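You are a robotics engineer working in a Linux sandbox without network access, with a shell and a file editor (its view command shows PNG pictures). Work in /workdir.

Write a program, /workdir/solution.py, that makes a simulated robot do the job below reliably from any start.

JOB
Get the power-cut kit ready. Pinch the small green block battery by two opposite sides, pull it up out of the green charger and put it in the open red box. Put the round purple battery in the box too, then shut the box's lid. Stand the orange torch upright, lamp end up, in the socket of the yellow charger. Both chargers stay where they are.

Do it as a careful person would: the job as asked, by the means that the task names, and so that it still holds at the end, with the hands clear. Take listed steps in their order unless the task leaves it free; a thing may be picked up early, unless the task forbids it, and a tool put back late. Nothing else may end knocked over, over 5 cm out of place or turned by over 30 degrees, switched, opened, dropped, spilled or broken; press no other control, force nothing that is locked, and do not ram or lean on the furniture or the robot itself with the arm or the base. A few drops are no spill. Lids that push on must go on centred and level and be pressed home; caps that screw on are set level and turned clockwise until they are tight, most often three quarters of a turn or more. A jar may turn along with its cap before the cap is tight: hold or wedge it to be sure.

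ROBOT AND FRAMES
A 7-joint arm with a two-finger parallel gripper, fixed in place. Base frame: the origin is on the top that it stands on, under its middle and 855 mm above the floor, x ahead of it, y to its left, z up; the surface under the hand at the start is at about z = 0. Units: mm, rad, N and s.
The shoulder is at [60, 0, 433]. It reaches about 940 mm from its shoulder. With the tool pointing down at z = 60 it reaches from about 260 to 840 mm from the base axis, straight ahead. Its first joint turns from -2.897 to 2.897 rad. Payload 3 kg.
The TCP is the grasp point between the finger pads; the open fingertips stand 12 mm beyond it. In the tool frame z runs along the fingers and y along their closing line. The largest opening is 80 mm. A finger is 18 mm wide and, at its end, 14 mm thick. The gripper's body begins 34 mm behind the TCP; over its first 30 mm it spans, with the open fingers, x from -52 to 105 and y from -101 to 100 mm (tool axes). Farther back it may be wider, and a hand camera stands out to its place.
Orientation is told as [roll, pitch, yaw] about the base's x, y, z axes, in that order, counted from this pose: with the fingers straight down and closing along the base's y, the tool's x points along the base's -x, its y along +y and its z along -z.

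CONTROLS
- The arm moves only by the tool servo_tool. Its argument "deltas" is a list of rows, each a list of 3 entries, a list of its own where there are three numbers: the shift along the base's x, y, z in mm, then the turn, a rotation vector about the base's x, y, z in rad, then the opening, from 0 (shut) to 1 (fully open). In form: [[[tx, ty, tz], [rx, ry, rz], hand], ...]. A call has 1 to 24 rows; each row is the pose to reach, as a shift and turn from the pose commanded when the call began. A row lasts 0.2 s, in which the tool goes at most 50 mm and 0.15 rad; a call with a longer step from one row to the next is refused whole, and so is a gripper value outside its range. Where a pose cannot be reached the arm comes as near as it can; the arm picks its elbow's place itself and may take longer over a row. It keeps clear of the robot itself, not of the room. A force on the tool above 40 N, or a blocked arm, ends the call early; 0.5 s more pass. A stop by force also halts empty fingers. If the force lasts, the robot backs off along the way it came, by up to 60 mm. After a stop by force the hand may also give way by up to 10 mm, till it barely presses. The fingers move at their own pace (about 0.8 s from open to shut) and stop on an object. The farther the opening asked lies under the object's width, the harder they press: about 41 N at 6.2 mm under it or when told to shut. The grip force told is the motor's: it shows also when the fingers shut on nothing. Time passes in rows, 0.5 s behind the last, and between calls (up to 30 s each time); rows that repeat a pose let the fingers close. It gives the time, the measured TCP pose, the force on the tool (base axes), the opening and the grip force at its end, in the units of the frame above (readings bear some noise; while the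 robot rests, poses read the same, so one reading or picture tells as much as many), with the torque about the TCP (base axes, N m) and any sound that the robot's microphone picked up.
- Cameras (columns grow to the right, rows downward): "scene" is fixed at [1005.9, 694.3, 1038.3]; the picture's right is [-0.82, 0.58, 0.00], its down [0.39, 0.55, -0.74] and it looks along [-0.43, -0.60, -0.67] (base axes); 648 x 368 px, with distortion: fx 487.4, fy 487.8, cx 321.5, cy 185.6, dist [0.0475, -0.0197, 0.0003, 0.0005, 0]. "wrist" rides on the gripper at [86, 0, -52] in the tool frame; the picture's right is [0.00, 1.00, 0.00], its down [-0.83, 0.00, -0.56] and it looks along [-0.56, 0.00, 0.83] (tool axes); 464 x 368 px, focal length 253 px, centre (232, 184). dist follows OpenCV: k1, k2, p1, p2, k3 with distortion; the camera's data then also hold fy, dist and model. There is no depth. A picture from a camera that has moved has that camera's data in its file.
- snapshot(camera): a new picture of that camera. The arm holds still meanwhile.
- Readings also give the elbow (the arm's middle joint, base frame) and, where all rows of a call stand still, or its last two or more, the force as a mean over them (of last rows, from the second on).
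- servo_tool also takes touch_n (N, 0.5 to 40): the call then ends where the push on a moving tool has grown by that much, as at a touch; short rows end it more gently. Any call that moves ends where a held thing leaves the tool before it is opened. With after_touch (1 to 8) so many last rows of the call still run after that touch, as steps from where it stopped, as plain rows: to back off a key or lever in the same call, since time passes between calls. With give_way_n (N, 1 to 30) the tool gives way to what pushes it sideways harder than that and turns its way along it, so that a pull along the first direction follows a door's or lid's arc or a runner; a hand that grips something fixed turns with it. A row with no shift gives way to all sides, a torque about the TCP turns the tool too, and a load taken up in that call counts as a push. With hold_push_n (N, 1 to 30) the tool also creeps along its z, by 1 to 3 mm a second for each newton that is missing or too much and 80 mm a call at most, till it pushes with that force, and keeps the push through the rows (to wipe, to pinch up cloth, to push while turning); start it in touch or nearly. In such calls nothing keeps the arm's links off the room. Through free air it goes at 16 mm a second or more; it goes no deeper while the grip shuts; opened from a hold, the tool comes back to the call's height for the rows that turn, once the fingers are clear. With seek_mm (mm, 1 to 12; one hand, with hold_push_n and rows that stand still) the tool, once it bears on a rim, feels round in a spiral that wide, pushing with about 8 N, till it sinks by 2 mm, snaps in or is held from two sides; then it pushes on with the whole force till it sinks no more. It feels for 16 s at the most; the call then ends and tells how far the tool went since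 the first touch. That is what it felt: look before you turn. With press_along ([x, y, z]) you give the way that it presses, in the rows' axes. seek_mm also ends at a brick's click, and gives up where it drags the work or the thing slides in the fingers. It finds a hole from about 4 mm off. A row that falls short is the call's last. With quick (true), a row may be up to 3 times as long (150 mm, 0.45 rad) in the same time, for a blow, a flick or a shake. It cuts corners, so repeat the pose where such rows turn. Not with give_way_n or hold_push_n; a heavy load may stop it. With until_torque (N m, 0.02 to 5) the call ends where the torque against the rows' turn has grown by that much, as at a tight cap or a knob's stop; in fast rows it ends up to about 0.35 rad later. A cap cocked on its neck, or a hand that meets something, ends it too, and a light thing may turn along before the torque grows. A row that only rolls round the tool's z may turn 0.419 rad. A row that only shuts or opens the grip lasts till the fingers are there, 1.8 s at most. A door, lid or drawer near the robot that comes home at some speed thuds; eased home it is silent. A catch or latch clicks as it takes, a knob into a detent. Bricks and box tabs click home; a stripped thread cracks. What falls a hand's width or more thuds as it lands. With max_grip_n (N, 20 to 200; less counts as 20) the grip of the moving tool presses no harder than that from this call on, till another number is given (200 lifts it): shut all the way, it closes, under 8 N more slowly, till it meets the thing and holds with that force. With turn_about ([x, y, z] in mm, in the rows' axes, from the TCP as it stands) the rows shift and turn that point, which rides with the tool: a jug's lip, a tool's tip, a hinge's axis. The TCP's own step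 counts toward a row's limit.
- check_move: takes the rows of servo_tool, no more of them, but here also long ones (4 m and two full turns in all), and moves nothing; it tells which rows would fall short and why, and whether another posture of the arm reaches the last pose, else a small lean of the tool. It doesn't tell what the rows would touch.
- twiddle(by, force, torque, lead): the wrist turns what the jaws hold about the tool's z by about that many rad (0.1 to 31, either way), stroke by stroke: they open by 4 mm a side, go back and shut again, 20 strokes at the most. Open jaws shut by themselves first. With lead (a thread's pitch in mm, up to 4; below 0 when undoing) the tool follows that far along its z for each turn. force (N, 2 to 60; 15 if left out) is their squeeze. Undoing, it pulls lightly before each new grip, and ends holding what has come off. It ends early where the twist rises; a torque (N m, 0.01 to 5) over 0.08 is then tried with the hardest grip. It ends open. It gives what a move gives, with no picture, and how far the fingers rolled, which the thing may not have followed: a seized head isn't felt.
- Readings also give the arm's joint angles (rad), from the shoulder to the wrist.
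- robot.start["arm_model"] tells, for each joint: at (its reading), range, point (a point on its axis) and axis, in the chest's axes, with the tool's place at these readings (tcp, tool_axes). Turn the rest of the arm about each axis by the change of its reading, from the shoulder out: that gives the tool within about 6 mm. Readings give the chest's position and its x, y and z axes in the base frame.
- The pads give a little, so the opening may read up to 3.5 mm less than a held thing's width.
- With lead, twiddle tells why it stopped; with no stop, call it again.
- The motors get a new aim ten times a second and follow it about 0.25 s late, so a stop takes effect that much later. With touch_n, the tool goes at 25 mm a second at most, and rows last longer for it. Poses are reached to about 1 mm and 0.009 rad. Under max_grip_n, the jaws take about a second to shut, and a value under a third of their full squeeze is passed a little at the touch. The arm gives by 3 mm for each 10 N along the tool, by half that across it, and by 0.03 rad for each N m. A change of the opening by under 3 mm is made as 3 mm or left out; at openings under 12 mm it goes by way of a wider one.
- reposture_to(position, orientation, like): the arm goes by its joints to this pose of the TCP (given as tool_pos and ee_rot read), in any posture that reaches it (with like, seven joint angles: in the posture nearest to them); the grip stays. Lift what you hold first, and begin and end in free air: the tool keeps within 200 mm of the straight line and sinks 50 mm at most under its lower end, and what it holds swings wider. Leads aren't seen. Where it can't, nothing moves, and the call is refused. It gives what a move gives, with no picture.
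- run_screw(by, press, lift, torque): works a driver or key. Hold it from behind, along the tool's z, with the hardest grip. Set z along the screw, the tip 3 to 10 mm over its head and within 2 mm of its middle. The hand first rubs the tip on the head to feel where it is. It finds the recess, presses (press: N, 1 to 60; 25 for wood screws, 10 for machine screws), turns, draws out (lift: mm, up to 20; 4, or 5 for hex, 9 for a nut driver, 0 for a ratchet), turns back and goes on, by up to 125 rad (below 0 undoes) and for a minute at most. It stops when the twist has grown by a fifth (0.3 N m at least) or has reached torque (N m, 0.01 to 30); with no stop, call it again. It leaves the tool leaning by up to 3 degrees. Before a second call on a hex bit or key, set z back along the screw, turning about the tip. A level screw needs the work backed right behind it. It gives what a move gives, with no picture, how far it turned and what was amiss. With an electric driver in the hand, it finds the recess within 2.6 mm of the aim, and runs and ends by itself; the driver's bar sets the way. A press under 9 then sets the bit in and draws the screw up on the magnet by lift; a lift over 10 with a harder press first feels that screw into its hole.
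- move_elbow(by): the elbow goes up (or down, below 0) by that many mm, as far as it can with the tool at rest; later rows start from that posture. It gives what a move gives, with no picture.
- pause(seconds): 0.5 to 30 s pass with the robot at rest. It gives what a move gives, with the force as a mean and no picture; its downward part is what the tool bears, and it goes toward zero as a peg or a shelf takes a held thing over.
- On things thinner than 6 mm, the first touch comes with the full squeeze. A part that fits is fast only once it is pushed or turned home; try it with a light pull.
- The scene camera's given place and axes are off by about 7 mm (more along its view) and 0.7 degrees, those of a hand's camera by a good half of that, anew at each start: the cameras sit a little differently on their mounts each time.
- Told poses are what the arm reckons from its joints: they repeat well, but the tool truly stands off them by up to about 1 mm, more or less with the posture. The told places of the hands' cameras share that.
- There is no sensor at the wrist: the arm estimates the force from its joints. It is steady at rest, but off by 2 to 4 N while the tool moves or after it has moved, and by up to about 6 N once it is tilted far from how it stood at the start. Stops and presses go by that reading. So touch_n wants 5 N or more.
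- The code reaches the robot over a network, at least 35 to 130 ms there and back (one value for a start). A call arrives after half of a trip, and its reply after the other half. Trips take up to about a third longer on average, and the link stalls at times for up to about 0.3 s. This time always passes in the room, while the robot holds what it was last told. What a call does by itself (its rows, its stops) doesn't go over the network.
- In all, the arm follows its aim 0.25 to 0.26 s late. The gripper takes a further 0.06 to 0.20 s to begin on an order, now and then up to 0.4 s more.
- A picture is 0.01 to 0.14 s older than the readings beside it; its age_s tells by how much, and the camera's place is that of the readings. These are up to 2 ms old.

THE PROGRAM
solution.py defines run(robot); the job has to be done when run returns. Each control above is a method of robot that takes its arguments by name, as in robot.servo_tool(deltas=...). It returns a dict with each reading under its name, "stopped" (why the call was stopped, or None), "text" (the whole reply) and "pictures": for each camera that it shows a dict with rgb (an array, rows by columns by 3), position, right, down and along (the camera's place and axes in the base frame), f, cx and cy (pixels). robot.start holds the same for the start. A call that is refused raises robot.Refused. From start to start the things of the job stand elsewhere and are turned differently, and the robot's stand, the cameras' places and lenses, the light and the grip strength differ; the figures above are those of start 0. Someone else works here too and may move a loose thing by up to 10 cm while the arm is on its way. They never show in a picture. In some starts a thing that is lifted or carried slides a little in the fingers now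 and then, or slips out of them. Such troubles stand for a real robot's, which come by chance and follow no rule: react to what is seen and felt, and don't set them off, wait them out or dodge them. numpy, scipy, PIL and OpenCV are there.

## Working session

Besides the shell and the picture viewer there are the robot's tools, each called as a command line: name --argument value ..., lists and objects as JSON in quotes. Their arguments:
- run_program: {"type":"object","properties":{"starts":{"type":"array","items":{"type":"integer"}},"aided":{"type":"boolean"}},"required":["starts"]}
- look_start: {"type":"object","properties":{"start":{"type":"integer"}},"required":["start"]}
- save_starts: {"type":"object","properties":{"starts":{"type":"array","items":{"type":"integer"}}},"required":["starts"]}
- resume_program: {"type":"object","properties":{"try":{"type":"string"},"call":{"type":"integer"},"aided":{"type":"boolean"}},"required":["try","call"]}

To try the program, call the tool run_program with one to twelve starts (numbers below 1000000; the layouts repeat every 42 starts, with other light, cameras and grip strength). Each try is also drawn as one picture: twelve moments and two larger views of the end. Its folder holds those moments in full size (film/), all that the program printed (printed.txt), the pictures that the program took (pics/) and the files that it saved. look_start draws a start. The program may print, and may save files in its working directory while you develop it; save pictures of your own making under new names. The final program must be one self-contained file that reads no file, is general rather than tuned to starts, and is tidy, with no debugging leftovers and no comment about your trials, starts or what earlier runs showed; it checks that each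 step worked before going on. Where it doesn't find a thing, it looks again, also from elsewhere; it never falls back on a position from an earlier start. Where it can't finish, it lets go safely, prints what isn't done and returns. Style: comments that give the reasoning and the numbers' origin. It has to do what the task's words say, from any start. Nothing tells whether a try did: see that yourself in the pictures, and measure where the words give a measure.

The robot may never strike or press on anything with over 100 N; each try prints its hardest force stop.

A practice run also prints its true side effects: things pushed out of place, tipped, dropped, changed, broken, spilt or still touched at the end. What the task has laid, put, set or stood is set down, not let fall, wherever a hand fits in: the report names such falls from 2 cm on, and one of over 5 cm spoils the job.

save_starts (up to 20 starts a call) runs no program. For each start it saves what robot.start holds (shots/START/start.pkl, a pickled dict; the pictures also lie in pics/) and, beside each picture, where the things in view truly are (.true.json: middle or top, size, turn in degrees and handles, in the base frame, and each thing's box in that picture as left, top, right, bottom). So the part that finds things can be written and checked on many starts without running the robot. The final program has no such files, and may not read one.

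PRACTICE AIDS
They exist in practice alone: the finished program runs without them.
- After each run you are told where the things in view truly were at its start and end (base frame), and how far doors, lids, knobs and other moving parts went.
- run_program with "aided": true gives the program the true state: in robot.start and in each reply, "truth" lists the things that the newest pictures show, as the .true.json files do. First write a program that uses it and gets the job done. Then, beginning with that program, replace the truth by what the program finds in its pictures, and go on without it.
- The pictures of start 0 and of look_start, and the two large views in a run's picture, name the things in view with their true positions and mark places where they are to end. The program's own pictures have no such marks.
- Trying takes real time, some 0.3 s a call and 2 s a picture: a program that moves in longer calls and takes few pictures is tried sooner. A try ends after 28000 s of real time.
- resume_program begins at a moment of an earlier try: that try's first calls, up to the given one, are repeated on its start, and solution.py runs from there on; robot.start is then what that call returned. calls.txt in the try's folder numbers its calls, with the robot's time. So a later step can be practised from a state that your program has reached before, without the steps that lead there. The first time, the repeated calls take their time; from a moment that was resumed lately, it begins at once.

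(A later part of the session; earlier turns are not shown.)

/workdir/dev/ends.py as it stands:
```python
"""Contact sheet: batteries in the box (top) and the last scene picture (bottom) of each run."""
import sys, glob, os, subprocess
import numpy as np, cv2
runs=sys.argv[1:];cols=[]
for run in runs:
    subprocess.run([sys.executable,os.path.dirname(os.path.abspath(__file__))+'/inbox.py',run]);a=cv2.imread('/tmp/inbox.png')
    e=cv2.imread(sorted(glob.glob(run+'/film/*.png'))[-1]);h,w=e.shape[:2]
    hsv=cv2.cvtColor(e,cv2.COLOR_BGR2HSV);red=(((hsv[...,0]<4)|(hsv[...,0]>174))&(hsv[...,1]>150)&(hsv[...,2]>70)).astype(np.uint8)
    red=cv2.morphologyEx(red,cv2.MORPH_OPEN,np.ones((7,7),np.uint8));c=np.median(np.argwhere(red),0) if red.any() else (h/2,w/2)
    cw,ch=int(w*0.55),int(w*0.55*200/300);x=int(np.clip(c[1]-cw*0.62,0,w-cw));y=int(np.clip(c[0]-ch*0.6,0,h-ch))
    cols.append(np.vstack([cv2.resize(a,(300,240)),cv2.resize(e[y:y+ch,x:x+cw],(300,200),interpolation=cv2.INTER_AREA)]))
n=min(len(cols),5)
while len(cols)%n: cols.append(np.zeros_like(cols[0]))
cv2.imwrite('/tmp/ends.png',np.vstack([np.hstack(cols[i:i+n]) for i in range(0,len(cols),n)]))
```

run_program --starts '[1043,1044,1045,1046,1047,1048,1049,1050,1051,1052]'

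```text
start 1043: the program ran to its end; ended at 220 s after 126 calls; force stops 0; side effects: none; picture: runs/039_start1043/film.png
truly, at the start (base frame, mm): charged spare battery middle [220.0, 550.0, 38.0], turned -90.0 degrees; lunch box middle [50.0, 404.0, 22.0], turned 176.0 degrees; torch battery middle [141.0, 687.0, 16.0], turned -102.0 degrees; second lunch box lid middle [42.0, 292.0, 110.0], turned to 105.0 degrees (shut 0.0, open 105.0); orange torch middle [7.0, 615.0, 86.0], turned -112.0 degrees; torch charger cradle top [220.0, 790.0, 13.0], turned -90.0 degrees; spares cabinet hooks drawer middle [293.0, 407.0, 443.0], slid to 0.0 (shut 0.0, open 120.0); spares cabinet tape drawer middle [293.0, 407.0, 375.0], slid to 0.0 (shut 0.0, open 120.0); spares cabinet washers drawer middle [293.0, 293.0, 375.0], slid to 0.0 (shut 0.0, open 120.0); spares cabinet knobs drawer middle [293.0, 407.0, 511.0], slid to -0.0 (shut 0.0, open 120.0); spares cabinet plugs drawer middle [293.0, 519.0, 443.0], slid to 0.0 (shut 0.0, open 120.0); spares cabinet bulbs drawer middle [293.0, 519.0, 375.0], slid to 0.0 (shut 0.0, open 120.0); spares cabinet to mend drawer middle [293.0, 181.0, 443.0], slid to 0.0 (shut 0.0, open 120.0); spares cabinet odd bits drawer middle [293.0, 181.0, 375.0], slid to 0.0 (shut 0.0, open 120.0); spares cabinet glides drawer middle [293.0, 519.0, 511.0], slid to 0.0 (shut 0.0, open 120.0); spares cabinet hose parts drawer middle [293.0, 181.0, 511.0], slid to 0.0 (shut 0.0, open 120.0)
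truly, at the end (base frame, mm): lunch box middle [50.0, 404.0, 22.0], turned 176.0 degrees; second lunch box lid middle [50.0, 407.0, 67.0], turned to -0.0 degrees (shut 0.0, open 105.0); orange torch middle [220.0, 790.0, 99.0], turned 158.0 degrees; torch charger cradle top [220.0, 790.0, 13.0], turned -90.0 degrees; battery charger middle [203.0, 550.0, 17.0], turned -90.0 degrees; spares cabinet bulbs drawer middle [293.0, 519.0, 375.0], slid to 0.0 (shut 0.0, open 120.0); spares cabinet tape drawer middle [293.0, 407.0, 375.0], slid to 0.0 (shut 0.0, open 120.0); spares cabinet plugs drawer middle [293.0, 519.0, 443.0], slid to 0.0 (shut 0.0, open 120.0); spares cabinet glides drawer middle [293.0, 519.0, 511.0], slid to 0.0 (shut 0.0, open 120.0); torch charger middle [203.0, 790.0, 17.0], turned -90.0 degrees; battery charger plug middle [388.0, 470.0, 125.0], turned -90.0 degrees; spares cabinet washers drawer middle [293.0, 293.0, 375.0], slid to 0.0 (shut 0.0, open 120.0); spares cabinet knobs drawer middle [293.0, 407.0, 511.0], slid to -0.0 (shut 0.0, open 120.0); torch charger plug middle [388.0, 710.0, 125.0], turned -90.0 degrees; torch charger cord middle [335.0, 737.0, 22.0]
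truly, parts that move: second lunch box lid turns from 0 (shut) to 105 (open) degrees: 105 at the start, -0 to 105 on the way, -0 at the end; spares cabinet hooks drawer slides from 0 (shut) to 120 (open) mm: 0 at the start, 0 to 0 on the way, 0 at the end; spares cabinet tape drawer slides from 0 (shut) to 120 (open) mm: 0 at the start, 0 to 0 on the way, 0 at the end; spares cabinet washers drawer slides from 0 (shut) to 120 (open) mm: 0 at the start, 0 to 0 on the way, 0 at the end; spares cabinet knobs drawer slides from 0 (shut) to 120 (open) mm: -0 at the start, -0 to -0 on the way, -0 at the end; spares cabinet plugs drawer slides from 0 (shut) to 120 (open) mm: 0 at the start, 0 to 0 on the way, 0 at the end; spares cabinet bulbs drawer slides from 0 (shut) to 120 (open) mm: 0 at the start, 0 to 0 on the way, 0 at the end; spares cabinet to mend drawer slides from 0 (shut) to 120 (open) mm: 0 at the start, 0 to 0 on the way, 0 at the end
Done.

start 1044: the program ran to its end; ended at 215 s after 124 calls; force stops 0; side effects: none; picture: runs/039_start1044/film.png
truly, at the start (base frame, mm): charged spare battery middle [550.0, -220.0, 38.0], turned -180.0 degrees; lunch box middle [459.0, 74.0, 22.0], turned 165.0 degrees; torch battery middle [697.0, -165.0, 16.0], turned -109.0 degrees; second lunch box lid middle [431.0, -34.0, 110.0], turned to 105.0 degrees (shut 0.0, open 105.0); orange torch middle [727.0, 113.0, 86.0], turned 14.0 degrees; torch charger cradle top [790.0, -220.0, 13.0], turned -180.0 degrees; spares cabinet plugs drawer middle [520.0, -293.0, 443.0], slid to 0.0 (shut 0.0, open 120.0); spares cabinet bulbs drawer middle [520.0, -293.0, 375.0], slid to 0.0 (shut 0.0, open 120.0); spares cabinet hooks drawer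 middle [407.0, -293.0, 443.0], slid to 0.0 (shut 0.0, open 120.0); spares cabinet tape drawer middle [407.0, -293.0, 375.0], slid to 0.0 (shut 0.0, open 120.0); spares cabinet knobs drawer middle [407.0, -293.0, 511.0], slid to -0.0 (shut 0.0, open 120.0); spares cabinet found keys drawer middle [294.0, -293.0, 443.0], slid to 0.0 (shut 0.0, open 120.0); spares cabinet washers drawer middle [294.0, -293.0, 375.0], slid to 0.0 (shut 0.0, open 120.0); spares cabinet valve caps drawer middle [294.0, -293.0, 511.0], slid to 0.0 (shut 0.0, open 120.0); spares cabinet flat cells drawer middle [294.0, -293.0, 579.0], slid to 0.0 (shut 0.0, open 120.0); spares cabinet to mend drawer middle [181.0, -293.0, 443.0], slid to 0.0 (shut 0.0, open 120.0)
truly, at the end (base frame, mm): lunch box middle [459.0, 74.0, 22.0], turned 165.0 degrees; second lunch box lid middle [460.0, 76.0, 67.0], turned to -0.0 degrees (shut 0.0, open 105.0); orange torch middle [792.0, -219.0, 99.0], turned 14.0 degrees; torch charger cradle top [790.0, -220.0, 13.0], turned -180.0 degrees; spares cabinet bulbs drawer middle [520.0, -293.0, 375.0], slid to 0.0 (shut 0.0, open 120.0); battery charger middle [550.0, -203.0, 17.0], turned -180.0 degrees; spares cabinet plugs drawer middle [520.0, -293.0, 443.0], slid to 0.0 (shut 0.0, open 120.0); spares cabinet hooks drawer middle [407.0, -293.0, 443.0], slid to 0.0 (shut 0.0, open 120.0); spares cabinet washers drawer middle [294.0, -293.0, 375.0], slid to 0.0 (shut 0.0, open 120.0); spares cabinet glides drawer middle [520.0, -293.0, 511.0], slid to 0.0 (shut 0.0, open 120.0); spares cabinet knobs drawer middle [407.0, -293.0, 511.0], slid to -0.0 (shut 0.0, open 120.0)
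truly, parts that move: second lunch box lid turns from 0 (shut) to 105 (open) degrees: 105 at the start, -0 to 105 on the way, -0 at the end; spares cabinet plugs drawer slides from 0 (shut) to 120 (open) mm: 0 at the start, 0 to 0 on the way, 0 at the end; spares cabinet bulbs drawer slides from 0 (shut) to 120 (open) mm: 0 at the start, 0 to 0 on the way, 0 at the end; spares cabinet hooks drawer slides from 0 (shut) to 120 (open) mm: 0 at the start, 0 to 0 on the way, 0 at the end; spares cabinet tape drawer slides from 0 (shut) to 120 (open) mm: 0 at the start, 0 to 0 on the way, 0 at the end; spares cabinet knobs drawer slides from 0 (shut) to 120 (open) mm: -0 at the start, -0 to -0 on the way, -0 at the end; spares cabinet found keys drawer slides from 0 (shut) to 120 (open) mm: 0 at the start, 0 to 0 on the way, 0 at the end; spares cabinet washers drawer slides from 0 (shut) to 120 (open) mm: 0 at the start, 0 to 0 on the way, 0 at the end
Done.

start 1045: the program ran to its end; ended at 232 s after 144 calls; force stops 0; side effects: none; picture: runs/039_start1045/film.png
truly, at the start (base frame, mm): charged spare battery middle [550.0, -220.0, 38.0], turned -180.0 degrees; lunch box middle [495.0, 26.0, 22.0], turned -12.0 degrees; torch battery middle [676.0, -98.0, 16.0], turned -26.0 degrees; second lunch box lid middle [518.0, 135.0, 110.0], turned to 105.0 degrees (shut 0.0, open 105.0); orange torch middle [576.0, -104.0, 86.0], turned -88.0 degrees; torch charger cradle top [790.0, -220.0, 13.0], turned -180.0 degrees; spares cabinet bulbs drawer middle [520.0, -293.0, 375.0], slid to 0.0 (shut 0.0, open 120.0); spares cabinet plugs drawer middle [520.0, -293.0, 443.0], slid to 0.0 (shut 0.0, open 120.0); spares cabinet tape drawer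 middle [407.0, -293.0, 375.0], slid to 0.0 (shut 0.0, open 120.0); torch charger middle [790.0, -203.0, 17.0], turned -180.0 degrees; spares cabinet hooks drawer middle [407.0, -293.0, 443.0], slid to 0.0 (shut 0.0, open 120.0); torch charger plug middle [710.0, -388.0, 125.0], turned -180.0 degrees; battery charger middle [550.0, -203.0, 17.0], turned -180.0 degrees; torch charger cord middle [737.0, -335.0, 22.0]; battery charger plug middle [470.0, -388.0, 125.0], turned -180.0 degrees
truly, at the end (base frame, mm): lunch box middle [495.0, 26.0, 22.0], turned -12.0 degrees; second lunch box lid middle [495.0, 23.0, 67.0], turned to -0.0 degrees (shut 0.0, open 105.0); orange torch middle [791.0, -219.0, 99.0], turned -73.0 degrees; torch charger cradle top [790.0, -220.0, 13.0], turned -180.0 degrees; spares cabinet bulbs drawer middle [520.0, -293.0, 375.0], slid to 0.0 (shut 0.0, open 120.0); spares cabinet tape drawer middle [407.0, -293.0, 375.0], slid to 0.0 (shut 0.0, open 120.0); battery charger middle [550.0, -203.0, 17.0], turned -180.0 degrees; spares cabinet hooks drawer middle [407.0, -293.0, 443.0], slid to 0.0 (shut 0.0, open 120.0); spares cabinet washers drawer middle [294.0, -293.0, 375.0], slid to 0.0 (shut 0.0, open 120.0); spares cabinet found keys drawer middle [294.0, -293.0, 443.0], slid to 0.0 (shut 0.0, open 120.0); battery charger plug middle [470.0, -388.0, 125.0], turned -180.0 degrees; battery charger cord middle [498.0, -332.0, 22.0]; torch charger middle [790.0, -202.0, 17.0], turned -180.0 degrees; torch charger plug middle [710.0, -388.0, 125.0], turned -180.0 degrees; spares cabinet odd bits drawer middle [181.0, -293.0, 375.0], slid to 0.0 (shut 0.0, open 120.0)
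truly, parts that move: second lunch box lid turns from 0 (shut) to 105 (open) degrees: 105 at the start, -0 to 105 on the way, -0 at the end; spares cabinet bulbs drawer slides from 0 (shut) to 120 (open) mm: 0 at the start, 0 to 0 on the way, 0 at the end; spares cabinet plugs drawer slides from 0 (shut) to 120 (open) mm: 0 at the start, 0 to 0 on the way, 0 at the end; spares cabinet tape drawer slides from 0 (shut) to 120 (open) mm: 0 at the start, 0 to 0 on the way, 0 at the end; spares cabinet hooks drawer slides from 0 (shut) to 120 (open) mm: 0 at the start, 0 to 0 on the way, 0 at the end; spares cabinet washers drawer slides from 0 (shut) to 120 (open) mm: 0 at the start, 0 to 0 on the way, 0 at the end; spares cabinet found keys drawer slides from 0 (shut) to 120 (open) mm: 0 at the start, 0 to 0 on the way, 0 at the end; spares cabinet odd bits drawer slides from 0 (shut) to 120 (open) mm: 0 at the start, 0 to 0 on the way, 0 at the end
the block battery in the box: the arm finds no free way
Done.

start 1046: the program ran to its end; ended at 249 s after 137 calls; force stops 1, the hardest at 40 N; side effects: none; picture: runs/039_start1046/film.png
truly, at the start (base frame, mm): charged spare battery middle [550.0, -220.0, 38.0], turned -180.0 degrees; lunch box middle [434.0, -15.0, 22.0], turned -111.0 degrees; torch battery middle [588.0, -80.0, 16.0], turned 78.0 degrees; second lunch box lid middle [538.0, -55.0, 110.0], turned to 105.0 degrees (shut 0.0, open 105.0); orange torch middle [629.0, 71.0, 86.0], turned -122.0 degrees; torch charger cradle top [790.0, -220.0, 13.0], turned -180.0 degrees; spares cabinet bulbs drawer middle [520.0, -293.0, 375.0], slid to 0.0 (shut 0.0, open 120.0); spares cabinet plugs drawer middle [520.0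, -293.0, 443.0], slid to 0.0 (shut 0.0, open 120.0); spares cabinet tape drawer middle [407.0, -293.0, 375.0], slid to 0.0 (shut 0.0, open 120.0); spares cabinet pen cells drawer middle [520.0, -293.0, 579.0], slid to 0.0 (shut 0.0, open 120.0); spares cabinet hooks drawer middle [407.0, -293.0, 443.0], slid to 0.0 (shut 0.0, open 120.0); torch charger plug middle [710.0, -388.0, 125.0], turned -180.0 degrees; spares cabinet torch cells drawer middle [407.0, -293.0, 579.0], slid to 0.0 (shut 0.0, open 120.0); battery charger plug middle [470.0, -388.0, 125.0], turned -180.0 degrees; spares cabinet washers drawer middle [294.0, -293.0, 375.0], slid to 0.0 (shut 0.0, open 120.0); battery charger middle [550.0, -203.0, 17.0], turned -180.0 degrees
truly, at the end (base frame, mm): lunch box middle [435.0, -15.0, 22.0], turned -111.0 degrees; second lunch box lid middle [432.0, -14.0, 67.0], turned to -0.0 degrees (shut 0.0, open 105.0); orange torch middle [791.0, -219.0, 99.0], turned -137.0 degrees; torch charger cradle top [790.0, -220.0, 13.0], turned 180.0 degrees; spares cabinet plugs drawer middle [520.0, -293.0, 443.0], slid to 0.0 (shut 0.0, open 120.0); spares cabinet hooks drawer middle [407.0, -293.0, 443.0], slid to 0.0 (shut 0.0, open 120.0); spares cabinet washers drawer middle [294.0, -293.0, 375.0], slid to 0.0 (shut 0.0, open 120.0); battery charger middle [550.0, -203.0, 17.0], turned -180.0 degrees; spares cabinet glides drawer middle [520.0, -293.0, 511.0], slid to 0.0 (shut 0.0, open 120.0); spares cabinet knobs drawer middle [407.0, -293.0, 511.0], slid to -0.0 (shut 0.0, open 120.0); spares cabinet valve caps drawer middle [294.0, -293.0, 511.0], slid to 0.0 (shut 0.0, open 120.0); spares cabinet pen cells drawer middle [520.0, -293.0, 579.0], slid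 to 0.0 (shut 0.0, open 120.0); spares cabinet torch cells drawer middle [407.0, -293.0, 579.0], slid to 0.0 (shut 0.0, open 120.0); spares cabinet odd bits drawer middle [181.0, -293.0, 375.0], slid to 0.0 (shut 0.0, open 120.0); battery charger cord middle [498.0, -332.0, 22.0]; spares cabinet to mend drawer middle [181.0, -293.0, 443.0], slid to 0.0 (shut 0.0, open 120.0)
truly, parts that move: second lunch box lid turns from 0 (shut) to 105 (open) degrees: 105 at the start, -0 to 105 on the way, -0 at the end; spares cabinet bulbs drawer slides from 0 (shut) to 120 (open) mm: 0 at the start, 0 to 0 on the way, 0 at the end; spares cabinet plugs drawer slides from 0 (shut) to 120 (open) mm: 0 at the start, 0 to 0 on the way, 0 at the end; spares cabinet tape drawer slides from 0 (shut) to 120 (open) mm: 0 at the start, 0 to 0 on the way, 0 at the end; spares cabinet pen cells drawer slides from 0 (shut) to 120 (open) mm: 0 at the start, 0 to 0 on the way, 0 at the end; spares cabinet hooks drawer slides from 0 (shut) to 120 (open) mm: 0 at the start, 0 to 0 on the way, 0 at the end; spares cabinet torch cells drawer slides from 0 (shut) to 120 (open) mm: 0 at the start, 0 to 0 on the way, 0 at the end; spares cabinet washers drawer slides from 0 (shut) to 120 (open) mm: 0 at the start, 0 to 0 on the way, 0 at the end
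the round battery in the box: the cell lies elsewhere than planned
Done.

start 1047: the program ran to its end; ended at 296 s after 169 calls; force stops 0; side effects: none; picture: runs/039_start1047/film.png
truly, at the start (base frame, mm): charged spare battery middle [550.0, -220.0, 38.0], turned 180.0 degrees; lunch box middle [434.0, 65.0, 22.0], turned 156.0 degrees; torch battery middle [572.0, -79.0, 16.0], turned -111.0 degrees; second lunch box lid middle [388.0, -37.0, 110.0], turned to 105.0 degrees (shut 0.0, open 105.0); orange torch middle [658.0, -187.0, 86.0], turned -39.0 degrees; torch charger cradle top [790.0, -220.0, 13.0], turned 180.0 degrees
truly, at the end (base frame, mm): lunch box middle [434.0, 65.0, 22.0], turned 156.0 degrees; second lunch box lid middle [435.0, 68.0, 67.0], turned to -0.0 degrees (shut 0.0, open 105.0); orange torch middle [788.0, -219.0, 99.0], turned -144.0 degrees; torch charger cradle top [790.0, -220.0, 13.0], turned 180.0 degrees; spares cabinet bulbs drawer middle [519.0, -293.0, 375.0], slid to 0.0 (shut 0.0, open 120.0); spares cabinet plugs drawer middle [519.0, -293.0, 443.0], slid to 0.0 (shut 0.0, open 120.0); spares cabinet hooks drawer middle [406.0, -293.0, 443.0], slid to 0.0 (shut 0.0, open 120.0); battery charger middle [550.0, -203.0, 17.0], turned 180.0 degrees; spares cabinet glides drawer middle [519.0, -293.0, 511.0], slid to 0.0 (shut 0.0, open 120.0); spares cabinet knobs drawer middle [406.0, -293.0, 511.0], slid to -0.0 (shut 0.0, open 120.0); spares cabinet found keys drawer middle [293.0, -293.0, 443.0], slid to 0.0 (shut 0.0, open 120.0); spares cabinet valve caps drawer middle [293.0, -293.0, 511.0], slid to 0.0 (shut 0.0, open 120.0)
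truly, parts that move: second lunch box lid turns from 0 (shut) to 105 (open) degrees: 105 at the start, -0 to 105 on the way, -0 at the end; spares cabinet bulbs drawer slides from 0 (shut) to 120 (open) mm: 0 at the start, 0 to 0 on the way, 0 at the end; spares cabinet plugs drawer slides from 0 (shut) to 120 (open) mm: 0 at the start, 0 to 0 on the way, 0 at the end; spares cabinet tape drawer slides from 0 (shut) to 120 (open) mm: 0 at the start, 0 to 0 on the way, 0 at the end; spares cabinet hooks drawer slides from 0 (shut) to 120 (open) mm: 0 at the start, 0 to 0 on the way, 0 at the end; spares cabinet glides drawer slides from 0 (shut) to 120 (open) mm: 0 at the start, 0 to 0 on the way, 0 at the end; spares cabinet knobs drawer slides from 0 (shut) to 120 (open) mm: -0 at the start, -0 to -0 on the way, -0 at the end; spares cabinet washers drawer slides from 0 (shut) to 120 (open) mm: 0 at the start, 0 to 0 on the way, 0 at the end
the block battery in the box: the arm finds no free way
the round battery in the box: the cell lies elsewhere than planned
the round battery in the box: the cell lies elsewhere than planned
the round battery in the box: the cell has slipped out of the fingers
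Done.

start 1048: the program ran to its end; ended at 205 s after 123 calls; force stops 1, the hardest at 40 N; side effects: none; picture: runs/039_start1048/film.png
truly, at the start (base frame, mm): charged spare battery middle [550.0, -220.0, 38.0], turned -180.0 degrees; lunch box middle [402.0, 27.0, 22.0], turned 15.0 degrees; torch battery middle [717.0, -107.0, 16.0], turned -7.0 degrees; second lunch box lid middle [373.0, 135.0, 110.0], turned to 105.0 degrees (shut 0.0, open 105.0); orange torch middle [752.0, 11.0, 86.0], turned 14.0 degrees; torch charger cradle top [790.0, -220.0, 13.0], turned -180.0 degrees; spares cabinet bulbs drawer middle [520.0, -293.0, 375.0], slid to 0.0 (shut 0.0, open 120.0); spares cabinet plugs drawer middle [520.0, -293.0, 443.0], slid to 0.0 (shut 0.0, open 120.0); spares cabinet tape drawer middle [407.0, -293.0, 375.0], slid to 0.0 (shut 0.0, open 120.0); spares cabinet hooks drawer middle [407.0, -293.0, 443.0], slid to 0.0 (shut 0.0, open 120.0); spares cabinet glides drawer middle [520.0, -293.0, 511.0], slid to 0.0 (shut 0.0, open 120.0); spares cabinet knobs drawer middle [407.0, -293.0, 511.0], slid to -0.0 (shut 0.0, open 120.0); spares cabinet washers drawer middle [294.0, -293.0, 375.0], slid to 0.0 (shut 0.0, open 120.0); spares cabinet found keys drawer middle [294.0, -293.0, 443.0], slid to 0.0 (shut 0.0, open 120.0); spares cabinet valve caps drawer middle [294.0, -293.0, 511.0], slid to 0.0 (shut 0.0, open 120.0); spares cabinet odd bits drawer middle [181.0, -293.0, 375.0], slid to 0.0 (shut 0.0, open 120.0)
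truly, at the end (base frame, mm): lunch box middle [402.0, 27.0, 22.0], turned 15.0 degrees; second lunch box lid middle [403.0, 24.0, 67.0], turned to -0.0 degrees (shut 0.0, open 105.0); orange torch middle [789.0, -220.0, 99.0], turned -46.0 degrees; torch charger cradle top [790.0, -220.0, 13.0], turned 180.0 degrees; spares cabinet tape drawer middle [407.0, -293.0, 375.0], slid to 0.0 (shut 0.0, open 120.0); spares cabinet bulbs drawer middle [520.0, -293.0, 375.0], slid to 0.0 (shut 0.0, open 120.0); spares cabinet hooks drawer middle [407.0, -293.0, 443.0], slid to 0.0 (shut 0.0, open 120.0); spares cabinet plugs drawer middle [520.0, -293.0, 443.0], slid to 0.0 (shut 0.0, open 120.0); spares cabinet washers drawer middle [294.0, -293.0, 375.0], slid to 0.0 (shut 0.0, open 120.0); battery charger middle [550.0, -203.0, 17.0], turned -180.0 degrees; spares cabinet found keys drawer middle [294.0, -293.0, 443.0], slid to 0.0 (shut 0.0, open 120.0); spares cabinet knobs drawer middle [407.0, -293.0, 511.0], slid to -0.0 (shut 0.0, open 120.0); spares cabinet glides drawer middle [520.0, -293.0, 511.0], slid to 0.0 (shut 0.0, open 120.0); spares cabinet valve caps drawer middle [294.0, -293.0, 511.0], slid to 0.0 (shut 0.0, open 120.0); spares cabinet odd bits drawer middle [181.0, -293.0, 375.0], slid to 0.0 (shut 0.0, open 120.0); battery charger plug middle [470.0, -388.0, 125.0], turned -180.0 degrees
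truly, parts that move: second lunch box lid turns from 0 (shut) to 105 (open) degrees: 105 at the start, -0 to 105 on the way, -0 at the end; spares cabinet bulbs drawer slides from 0 (shut) to 120 (open) mm: 0 at the start, 0 to 0 on the way, 0 at the end; spares cabinet plugs drawer slides from 0 (shut) to 120 (open) mm: 0 at the start, 0 to 0 on the way, 0 at the end; spares cabinet tape drawer slides from 0 (shut) to 120 (open) mm: 0 at the start, 0 to 0 on the way, 0 at the end; spares cabinet hooks drawer slides from 0 (shut) to 120 (open) mm: 0 at the start, 0 to 0 on the way, 0 at the end; spares cabinet glides drawer slides from 0 (shut) to 120 (open) mm: 0 at the start, 0 to 0 on the way, 0 at the end; spares cabinet knobs drawer slides from 0 (shut) to 120 (open) mm: -0 at the start, -0 to -0 on the way, -0 at the end; spares cabinet washers drawer slides from 0 (shut) to 120 (open) mm: 0 at the start, 0 to 0 on the way, 0 at the end
Done.

start 1049: the program ran to its end; ended at 215 s after 130 calls; force stops 1, the hardest at 40 N; side effects: none; picture: runs/039_start1049/film.png
truly, at the start (base frame, mm): charged spare battery middle [550.0, -170.0, 38.0], turned 180.0 degrees; lunch box middle [481.0, 118.0, 22.0], turned -23.0 degrees; torch battery middle [686.0, -40.0, 16.0], turned 71.0 degrees; second lunch box lid middle [524.0, 221.0, 110.0], turned to 105.0 degrees (shut 0.0, open 105.0); orange torch middle [658.0, 169.0, 86.0], turned -140.0 degrees; torch charger cradle top [790.0, -170.0, 13.0], turned 180.0 degrees; spares cabinet tape drawer middle [406.0, -243.0, 375.0], slid to 0.0 (shut 0.0, open 120.0); spares cabinet bulbs drawer middle [519.0, -243.0, 375.0], slid to 0.0 (shut 0.0, open 120.0); spares cabinet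 hooks drawer middle [406.0, -243.0, 443.0], slid to 0.0 (shut 0.0, open 120.0); spares cabinet plugs drawer middle [519.0, -243.0, 443.0], slid to 0.0 (shut 0.0, open 120.0); spares cabinet washers drawer middle [293.0, -243.0, 375.0], slid to 0.0 (shut 0.0, open 120.0); spares cabinet glides drawer middle [519.0, -243.0, 511.0], slid to 0.0 (shut 0.0, open 120.0); spares cabinet found keys drawer middle [293.0, -243.0, 443.0], slid to 0.0 (shut 0.0, open 120.0); spares cabinet valve caps drawer middle [293.0, -243.0, 511.0], slid to 0.0 (shut 0.0, open 120.0); spares cabinet pen cells drawer middle [519.0, -243.0, 579.0], slid to 0.0 (shut 0.0, open 120.0); spares cabinet odd bits drawer middle [180.0, -243.0, 375.0], slid to 0.0 (shut 0.0, open 120.0)
truly, at the end (base frame, mm): lunch box middle [484.0, 118.0, 22.0], turned -22.0 degrees; second lunch box lid middle [483.0, 116.0, 67.0], turned to -0.0 degrees (shut 0.0, open 105.0); orange torch middle [791.0, -170.0, 99.0], turned -110.0 degrees; torch charger cradle top [790.0, -170.0, 13.0], turned -180.0 degrees; spares cabinet bulbs drawer middle [519.0, -243.0, 375.0], slid to 0.0 (shut 0.0, open 120.0); spares cabinet tape drawer middle [406.0, -243.0, 375.0], slid to 0.0 (shut 0.0, open 120.0); battery charger middle [549.0, -153.0, 17.0], turned 180.0 degrees; spares cabinet hooks drawer middle [406.0, -243.0, 443.0], slid to 0.0 (shut 0.0, open 120.0); spares cabinet glides drawer middle [519.0, -243.0, 511.0], slid to 0.0 (shut 0.0, open 120.0); spares cabinet washers drawer middle [293.0, -243.0, 375.0], slid to 0.0 (shut 0.0, open 120.0); spares cabinet knobs drawer middle [406.0, -243.0, 511.0], slid to -0.0 (shut 0.0, open 120.0); spares cabinet found keys drawer middle [293.0, -243.0, 443.0],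 slid to 0.0 (shut 0.0, open 120.0); spares cabinet pen cells drawer middle [519.0, -243.0, 579.0], slid to 0.0 (shut 0.0, open 120.0); spares cabinet valve caps drawer middle [293.0, -243.0, 511.0], slid to 0.0 (shut 0.0, open 120.0)
truly, parts that move: second lunch box lid turns from 0 (shut) to 105 (open) degrees: 105 at the start, -0 to 105 on the way, -0 at the end; spares cabinet tape drawer slides from 0 (shut) to 120 (open) mm: 0 at the start, 0 to 0 on the way, 0 at the end; spares cabinet bulbs drawer slides from 0 (shut) to 120 (open) mm: 0 at the start, 0 to 0 on the way, 0 at the end; spares cabinet hooks drawer slides from 0 (shut) to 120 (open) mm: 0 at the start, 0 to 0 on the way, 0 at the end; spares cabinet plugs drawer slides from 0 (shut) to 120 (open) mm: 0 at the start, 0 to 0 on the way, 0 at the end; spares cabinet washers drawer slides from 0 (shut) to 120 (open) mm: 0 at the start, 0 to 0 on the way, 0 at the end; spares cabinet glides drawer slides from 0 (shut) to 120 (open) mm: 0 at the start, 0 to 0 on the way, 0 at the end; spares cabinet found keys drawer slides from 0 (shut) to 120 (open) mm: 0 at the start, 0 to 0 on the way, 0 at the end
the block battery in the box: the block has slipped out of the fingers
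Done.

start 1050: the program ran to its end; ended at 194 s after 125 calls; force stops 0; side effects: none; picture: runs/039_start1050/film.png
truly, at the start (base frame, mm): charged spare battery middle [550.0, -220.0, 38.0], turned 180.0 degrees; lunch box middle [468.0, 2.0, 22.0], turned 55.0 degrees; torch battery middle [698.0, -68.0, 16.0], turned -61.0 degrees; second lunch box lid middle [377.0, 67.0, 110.0], turned to 105.0 degrees (shut 0.0, open 105.0); orange torch middle [678.0, -161.0, 86.0], turned -91.0 degrees; torch charger cradle top [790.0, -220.0, 13.0], turned 180.0 degrees
truly, at the end (base frame, mm): lunch box middle [469.0, 1.0, 22.0], turned 55.0 degrees; second lunch box lid middle [471.0, 0.0, 67.0], turned to -0.0 degrees (shut 0.0, open 105.0); orange torch middle [791.0, -220.0, 99.0], turned -77.0 degrees; torch charger cradle top [790.0, -220.0, 13.0], turned 180.0 degrees; spares cabinet bulbs drawer middle [519.0, -293.0, 375.0], slid to 0.0 (shut 0.0, open 120.0); spares cabinet plugs drawer middle [519.0, -293.0, 443.0], slid to 0.0 (shut 0.0, open 120.0); battery charger middle [550.0, -203.0, 17.0], turned 180.0 degrees; spares cabinet hooks drawer middle [406.0, -293.0, 443.0], slid to 0.0 (shut 0.0, open 120.0); spares cabinet glides drawer middle [519.0, -293.0, 511.0], slid to 0.0 (shut 0.0, open 120.0); spares cabinet knobs drawer middle [406.0, -293.0, 511.0], slid to -0.0 (shut 0.0, open 120.0); spares cabinet found keys drawer middle [293.0, -293.0, 443.0], slid to 0.0 (shut 0.0, open 120.0); battery charger plug middle [470.0, -388.0, 125.0], turned 180.0 degrees; battery charger cord middle [498.0, -332.0, 22.0]; torch charger middle [790.0, -203.0, 17.0], turned 180.0 degrees
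truly, parts that move: second lunch box lid turns from 0 (shut) to 105 (open) degrees: 105 at the start, -0 to 105 on the way, -0 at the end; spares cabinet bulbs drawer slides from 0 (shut) to 120 (open) mm: 0 at the start, 0 to 0 on the way, 0 at the end; spares cabinet tape drawer slides from 0 (shut) to 120 (open) mm: 0 at the start, 0 to 0 on the way, 0 at the end; spares cabinet plugs drawer slides from 0 (shut) to 120 (open) mm: 0 at the start, 0 to 0 on the way, 0 at the end; spares cabinet hooks drawer slides from 0 (shut) to 120 (open) mm: 0 at the start, 0 to 0 on the way, 0 at the end; spares cabinet glides drawer slides from 0 (shut) to 120 (open) mm: 0 at the start, 0 to 0 on the way, 0 at the end; spares cabinet washers drawer slides from 0 (shut) to 120 (open) mm: 0 at the start, 0 to 0 on the way, 0 at the end; spares cabinet found keys drawer slides from 0 (shut) to 120 (open) mm: 0 at the start, 0 to 0 on the way, 0 at the end
Done.

start 1051: the program ran to its end; ended at 218 s after 131 calls; force stops 0; side effects: none; picture: runs/039_start1051/film.png
truly, at the start (base frame, mm): charged spare battery middle [550.0, -170.0, 38.0], turned 180.0 degrees; lunch box middle [490.0, 54.0, 22.0], turned 42.0 degrees; torch battery middle [769.0, 32.0, 16.0], turned -58.0 degrees; second lunch box lid middle [414.0, 136.0, 110.0], turned to 105.0 degrees (shut 0.0, open 105.0); orange torch middle [684.0, 172.0, 86.0], turned 149.0 degrees; torch charger cradle top [790.0, -170.0, 13.0], turned 180.0 degrees; spares cabinet bulbs drawer middle [519.0, -243.0, 375.0], slid to 0.0 (shut 0.0, open 120.0); spares cabinet plugs drawer middle [519.0, -243.0, 443.0], slid to 0.0 (shut 0.0, open 120.0); spares cabinet tape drawer middle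 [406.0, -243.0, 375.0], slid to 0.0 (shut 0.0, open 120.0); spares cabinet hooks drawer middle [406.0, -243.0, 443.0], slid to 0.0 (shut 0.0, open 120.0); spares cabinet knobs drawer middle [406.0, -243.0, 511.0], slid to -0.0 (shut 0.0, open 120.0); battery charger middle [550.0, -153.0, 17.0], turned 180.0 degrees; spares cabinet washers drawer middle [293.0, -243.0, 375.0], slid to 0.0 (shut 0.0, open 120.0); spares cabinet found keys drawer middle [293.0, -243.0, 443.0], slid to 0.0 (shut 0.0, open 120.0); spares cabinet valve caps drawer middle [293.0, -243.0, 511.0], slid to 0.0 (shut 0.0, open 120.0); battery charger plug middle [470.0, -338.0, 125.0], turned 180.0 degrees
truly, at the end (base frame, mm): lunch box middle [490.0, 54.0, 22.0], turned 43.0 degrees; second lunch box lid middle [492.0, 52.0, 67.0], turned to -0.0 degrees (shut 0.0, open 105.0); orange torch middle [790.0, -170.0, 99.0], turned 14.0 degrees; torch charger cradle top [790.0, -170.0, 13.0], turned 180.0 degrees; spares cabinet bulbs drawer middle [519.0, -243.0, 375.0], slid to 0.0 (shut 0.0, open 120.0); spares cabinet tape drawer middle [406.0, -243.0, 375.0], slid to 0.0 (shut 0.0, open 120.0); spares cabinet plugs drawer middle [519.0, -243.0, 443.0], slid to 0.0 (shut 0.0, open 120.0); battery charger middle [550.0, -153.0, 17.0], turned 180.0 degrees; spares cabinet hooks drawer middle [406.0, -243.0, 443.0], slid to 0.0 (shut 0.0, open 120.0); spares cabinet washers drawer middle [293.0, -243.0, 375.0], slid to 0.0 (shut 0.0, open 120.0); spares cabinet knobs drawer middle [406.0, -243.0, 511.0], slid to -0.0 (shut 0.0, open 120.0); spares cabinet found keys drawer middle [293.0, -243.0, 443.0], slid to 0.0 (shut 0.0, open 120.0); battery charger plug middle [470.0, -338.0, 125.0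], turned 180.0 degrees; battery charger cord middle [498.0, -282.0, 22.0]; torch charger middle [790.0, -153.0, 17.0], turned 180.0 degrees; spares cabinet valve caps drawer middle [293.0, -243.0, 511.0], slid to 0.0 (shut 0.0, open 120.0)
truly, parts that move: second lunch box lid turns from 0 (shut) to 105 (open) degrees: 105 at the start, -0 to 105 on the way, -0 at the end; spares cabinet bulbs drawer slides from 0 (shut) to 120 (open) mm: 0 at the start, 0 to 0 on the way, 0 at the end; spares cabinet plugs drawer slides from 0 (shut) to 120 (open) mm: 0 at the start, 0 to 0 on the way, 0 at the end; spares cabinet tape drawer slides from 0 (shut) to 120 (open) mm: 0 at the start, 0 to 0 on the way, 0 at the end; spares cabinet hooks drawer slides from 0 (shut) to 120 (open) mm: 0 at the start, 0 to 0 on the way, 0 at the end; spares cabinet knobs drawer slides from 0 (shut) to 120 (open) mm: -0 at the start, -0 to -0 on the way, -0 at the end; spares cabinet washers drawer slides from 0 (shut) to 120 (open) mm: 0 at the start, 0 to 0 on the way, 0 at the end; spares cabinet found keys drawer slides from 0 (shut) to 120 (open) mm: 0 at the start, 0 to 0 on the way, 0 at the end
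the round battery in the box: the cell lies elsewhere than planned
Done.

start 1052: the program ran to its end; ended at 214 s after 124 calls; force stops 1, the hardest at 40 N; side effects: none; picture: runs/039_start1052/film.png
truly, at the start (base frame, mm): charged spare battery middle [550.0, -220.0, 38.0], turned 180.0 degrees; lunch box middle [479.0, 37.0, 22.0], turned -46.0 degrees; torch battery middle [641.0, -120.0, 16.0], turned -15.0 degrees; second lunch box lid middle [560.0, 114.0, 110.0], turned to 105.0 degrees (shut 0.0, open 105.0); orange torch middle [739.0, 30.0, 86.0], turned -76.0 degrees; torch charger cradle top [790.0, -220.0, 13.0], turned 180.0 degrees
truly, at the end (base frame, mm): lunch box middle [480.0, 38.0, 22.0], turned -46.0 degrees; second lunch box lid middle [478.0, 36.0, 67.0], turned to -0.0 degrees (shut 0.0, open 105.0); orange torch middle [791.0, -219.0, 99.0], turned -166.0 degrees; torch charger cradle top [790.0, -220.0, 13.0], turned 180.0 degrees; spares cabinet bulbs drawer middle [519.0, -293.0, 375.0], slid to 0.0 (shut 0.0, open 120.0); spares cabinet tape drawer middle [406.0, -293.0, 375.0], slid to 0.0 (shut 0.0, open 120.0); spares cabinet plugs drawer middle [519.0, -293.0, 443.0], slid to 0.0 (shut 0.0, open 120.0); battery charger middle [550.0, -203.0, 17.0], turned 180.0 degrees; spares cabinet hooks drawer middle [406.0, -293.0, 443.0], slid to 0.0 (shut 0.0, open 120.0); spares cabinet glides drawer middle [519.0, -293.0, 511.0], slid to 0.0 (shut 0.0, open 120.0); spares cabinet washers drawer middle [293.0, -293.0, 375.0], slid to 0.0 (shut 0.0, open 120.0); spares cabinet knobs drawer middle [406.0, -293.0, 511.0], slid to -0.0 (shut 0.0, open 120.0); spares cabinet found keys drawer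 middle [293.0, -293.0, 443.0], slid to 0.0 (shut 0.0, open 120.0); spares cabinet pen cells drawer middle [519.0, -293.0, 579.0], slid to 0.0 (shut 0.0, open 120.0); battery charger plug middle [470.0, -388.0, 125.0], turned 180.0 degrees; spares cabinet torch cells drawer middle [406.0, -293.0, 579.0], slid to 0.0 (shut 0.0, open 120.0)
truly, parts that move: second lunch box lid turns from 0 (shut) to 105 (open) degrees: 105 at the start, -0 to 105 on the way, -0 at the end; spares cabinet bulbs drawer slides from 0 (shut) to 120 (open) mm: 0 at the start, 0 to 0 on the way, 0 at the end; spares cabinet tape drawer slides from 0 (shut) to 120 (open) mm: 0 at the start, 0 to 0 on the way, 0 at the end; spares cabinet plugs drawer slides from 0 (shut) to 120 (open) mm: 0 at the start, 0 to 0 on the way, 0 at the end; spares cabinet hooks drawer slides from 0 (shut) to 120 (open) mm: 0 at the start, 0 to 0 on the way, 0 at the end; spares cabinet glides drawer slides from 0 (shut) to 120 (open) mm: 0 at the start, 0 to 0 on the way, 0 at the end; spares cabinet knobs drawer slides from 0 (shut) to 120 (open) mm: -0 at the start, -0 to -0 on the way, -0 at the end; spares cabinet pen cells drawer slides from 0 (shut) to 120 (open) mm: 0 at the start, 0 to 0 on the way, 0 at the end
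the round battery in the box: the cell lies elsewhere than planned
Done.
```

```bash
cd /workdir && md5sum solution.py solution_v10_final.py && ls runs | tail -15 && python dev/ends.py runs/039_start10* && ls -la /tmp/ends.png
```

```text
d61a0a5b3391918625ad287087f2a650  solution.py
d61a0a5b3391918625ad287087f2a650  solution_v10_final.py
037_start15
037_start32
037_start35
038_start1039
038_start4987
039_start1043
039_start1044
039_start1045
039_start1046
039_start1047
039_start1048
039_start1049
039_start1050
039_start1051
039_start1052
-rw-r--r-- 1 agent agent 1874517 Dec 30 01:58 /tmp/ends.png
```

View /tmp/ends.png

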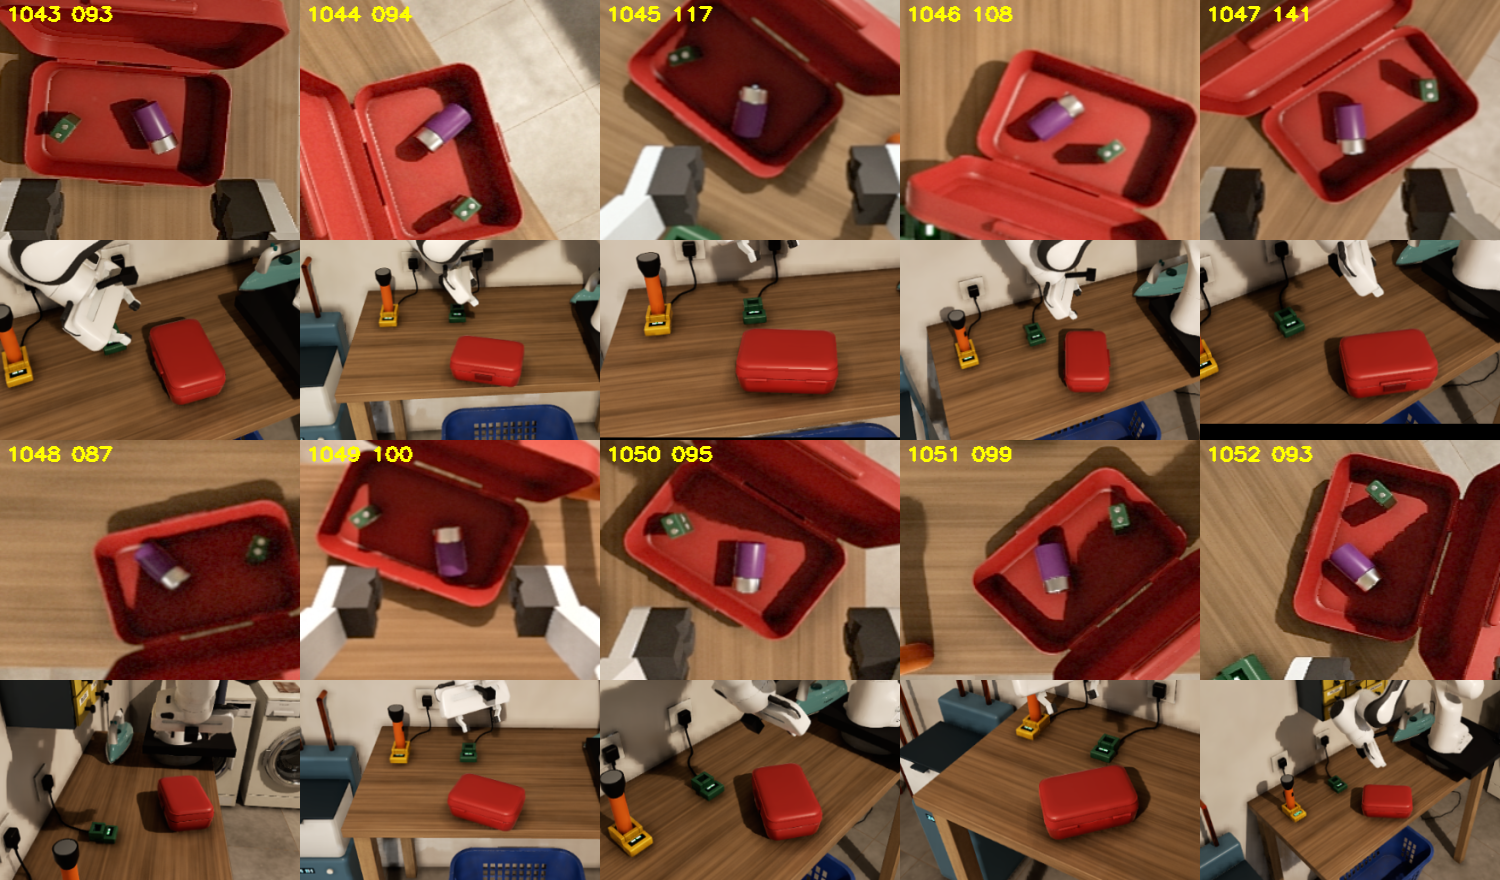

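```bash
cd /workdir && cat dev/ends.py; for d in runs/039_start10*; do echo "== $d"; cat $d/printed.txt; done; ls runs/039_start1043 runs/039_start1043/film
```

```text
"""Contact sheet: batteries in the box (top) and the last scene picture (bottom) of each run."""
import sys, glob, os, subprocess
import numpy as np, cv2
runs=sys.argv[1:];cols=[]
for run in runs:
    subprocess.run([sys.executable,os.path.dirname(os.path.abspath(__file__))+'/inbox.py',run]);a=cv2.imread('/tmp/inbox.png')
    e=cv2.imread(sorted(glob.glob(run+'/film/*.png'))[-1]);h,w=e.shape[:2]
    hsv=cv2.cvtColor(e,cv2.COLOR_BGR2HSV);red=(((hsv[...,0]<4)|(hsv[...,0]>174))&(hsv[...,1]>150)&(hsv[...,2]>70)).astype(np.uint8)
    red=cv2.morphologyEx(red,cv2.MORPH_OPEN,np.ones((7,7),np.uint8));c=np.median(np.argwhere(red),0) if red.any() else (h/2,w/2)
    cw,ch=int(w*0.55),int(w*0.55*200/300);x=int(np.clip(c[1]-cw*0.62,0,w-cw));y=int(np.clip(c[0]-ch*0.6,0,h-ch))
    cols.append(np.vstack([cv2.resize(a,(300,240)),cv2.resize(e[y:y+ch,x:x+cw],(300,200),interpolation=cv2.INTER_AREA)]))
n=min(len(cols),5)
while len(cols)%n: cols.append(np.zeros_like(cols[0]))
cv2.imwrite('/tmp/ends.png',np.vstack([np.hstack(cols[i:i+n]) for i in range(0,len(cols),n)]))
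== runs/039_start1043
Done.
== runs/039_start1044
Done.
== runs/039_start1045
the block battery in the box: the arm finds no free way
Done.
== runs/039_start1046
the round battery in the box: the cell lies elsewhere than planned
Done.
== runs/039_start1047
the block battery in the box: the arm finds no free way
the round battery in the box: the cell lies elsewhere than planned
the round battery in the box: the cell lies elsewhere than planned
the round battery in the box: the cell has slipped out of the fingers
Done.
== runs/039_start1048
Done.
== runs/039_start1049
the block battery in the box: the block has slipped out of the fingers
Done.
== runs/039_start1050
Done.
== runs/039_start1051
the round battery in the box: the cell lies elsewhere than planned
Done.
== runs/039_start1052
the round battery in the box: the cell lies elsewhere than planned
Done.
runs/039_start1043:
calls.txt
film
film.png
pics
printed.txt
solution.py

runs/039_start1043/film:
00_0s.png
01_19s.png
02_34s.png
03_51s.png
04_66s.png
05_80s.png
06_102s.png
07_123s.png
08_146s.png
09_174s.png
10_203s.png
11_220s.png
```

```bash
cd /workdir && python - <<'E'
import glob,cv2,numpy as np
ims=[]
for r in sorted(glob.glob('runs/039_start10*')):
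    e=cv2.imread(sorted(glob.glob(r+'/film/*.png'))[-1])
    e=cv2.resize(e,(600,340),interpolation=cv2.INTER_AREA)
    cv2.putText(e,r[-4:],(5,22),0,0.7,(0,255,255),2)
    ims.append(e)
while len(ims)%3: ims.append(np.zeros_like(ims[0]))
cv2.imwrite('/tmp/lasts.png',np.vstack([np.hstack(ims[i:i+3]) for i in range(0,len(ims),3)]))
E
for d in runs/038* runs/039*; do md5sum $d/solution.py; done; cat runs/038_start1039/printed.txt runs/038_start4987/printed.txt; grep -nE "truth|open\(|pickle|imwrite|np\.save|DEBUG|start [0-9]" solution.py | head; wc -l solution.py
```

```text
d61a0a5b3391918625ad287087f2a650  runs/038_start1039/solution.py
d61a0a5b3391918625ad287087f2a650  runs/038_start4987/solution.py
d61a0a5b3391918625ad287087f2a650  runs/039_start1043/solution.py
d61a0a5b3391918625ad287087f2a650  runs/039_start1044/solution.py
d61a0a5b3391918625ad287087f2a650  runs/039_start1045/solution.py
d61a0a5b3391918625ad287087f2a650  runs/039_start1046/solution.py
d61a0a5b3391918625ad287087f2a650  runs/039_start1047/solution.py
d61a0a5b3391918625ad287087f2a650  runs/039_start1048/solution.py
d61a0a5b3391918625ad287087f2a650  runs/039_start1049/solution.py
d61a0a5b3391918625ad287087f2a650  runs/039_start1050/solution.py
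d61a0a5b3391918625ad287087f2a650  runs/039_start1051/solution.py
d61a0a5b3391918625ad287087f2a650  runs/039_start1052/solution.py
the torch in its charger: the torch has slid in the fingers
Done.
the block battery in the box: the block has slipped out of the fingers
the block battery in the box: the block has slipped out of the fingers
the block battery in the box: the block lies elsewhere than planned
the round battery in the box: the cell lies elsewhere than planned
the torch in its charger: the torch has slipped out of the fingers
Done.
1876 solution.py
```

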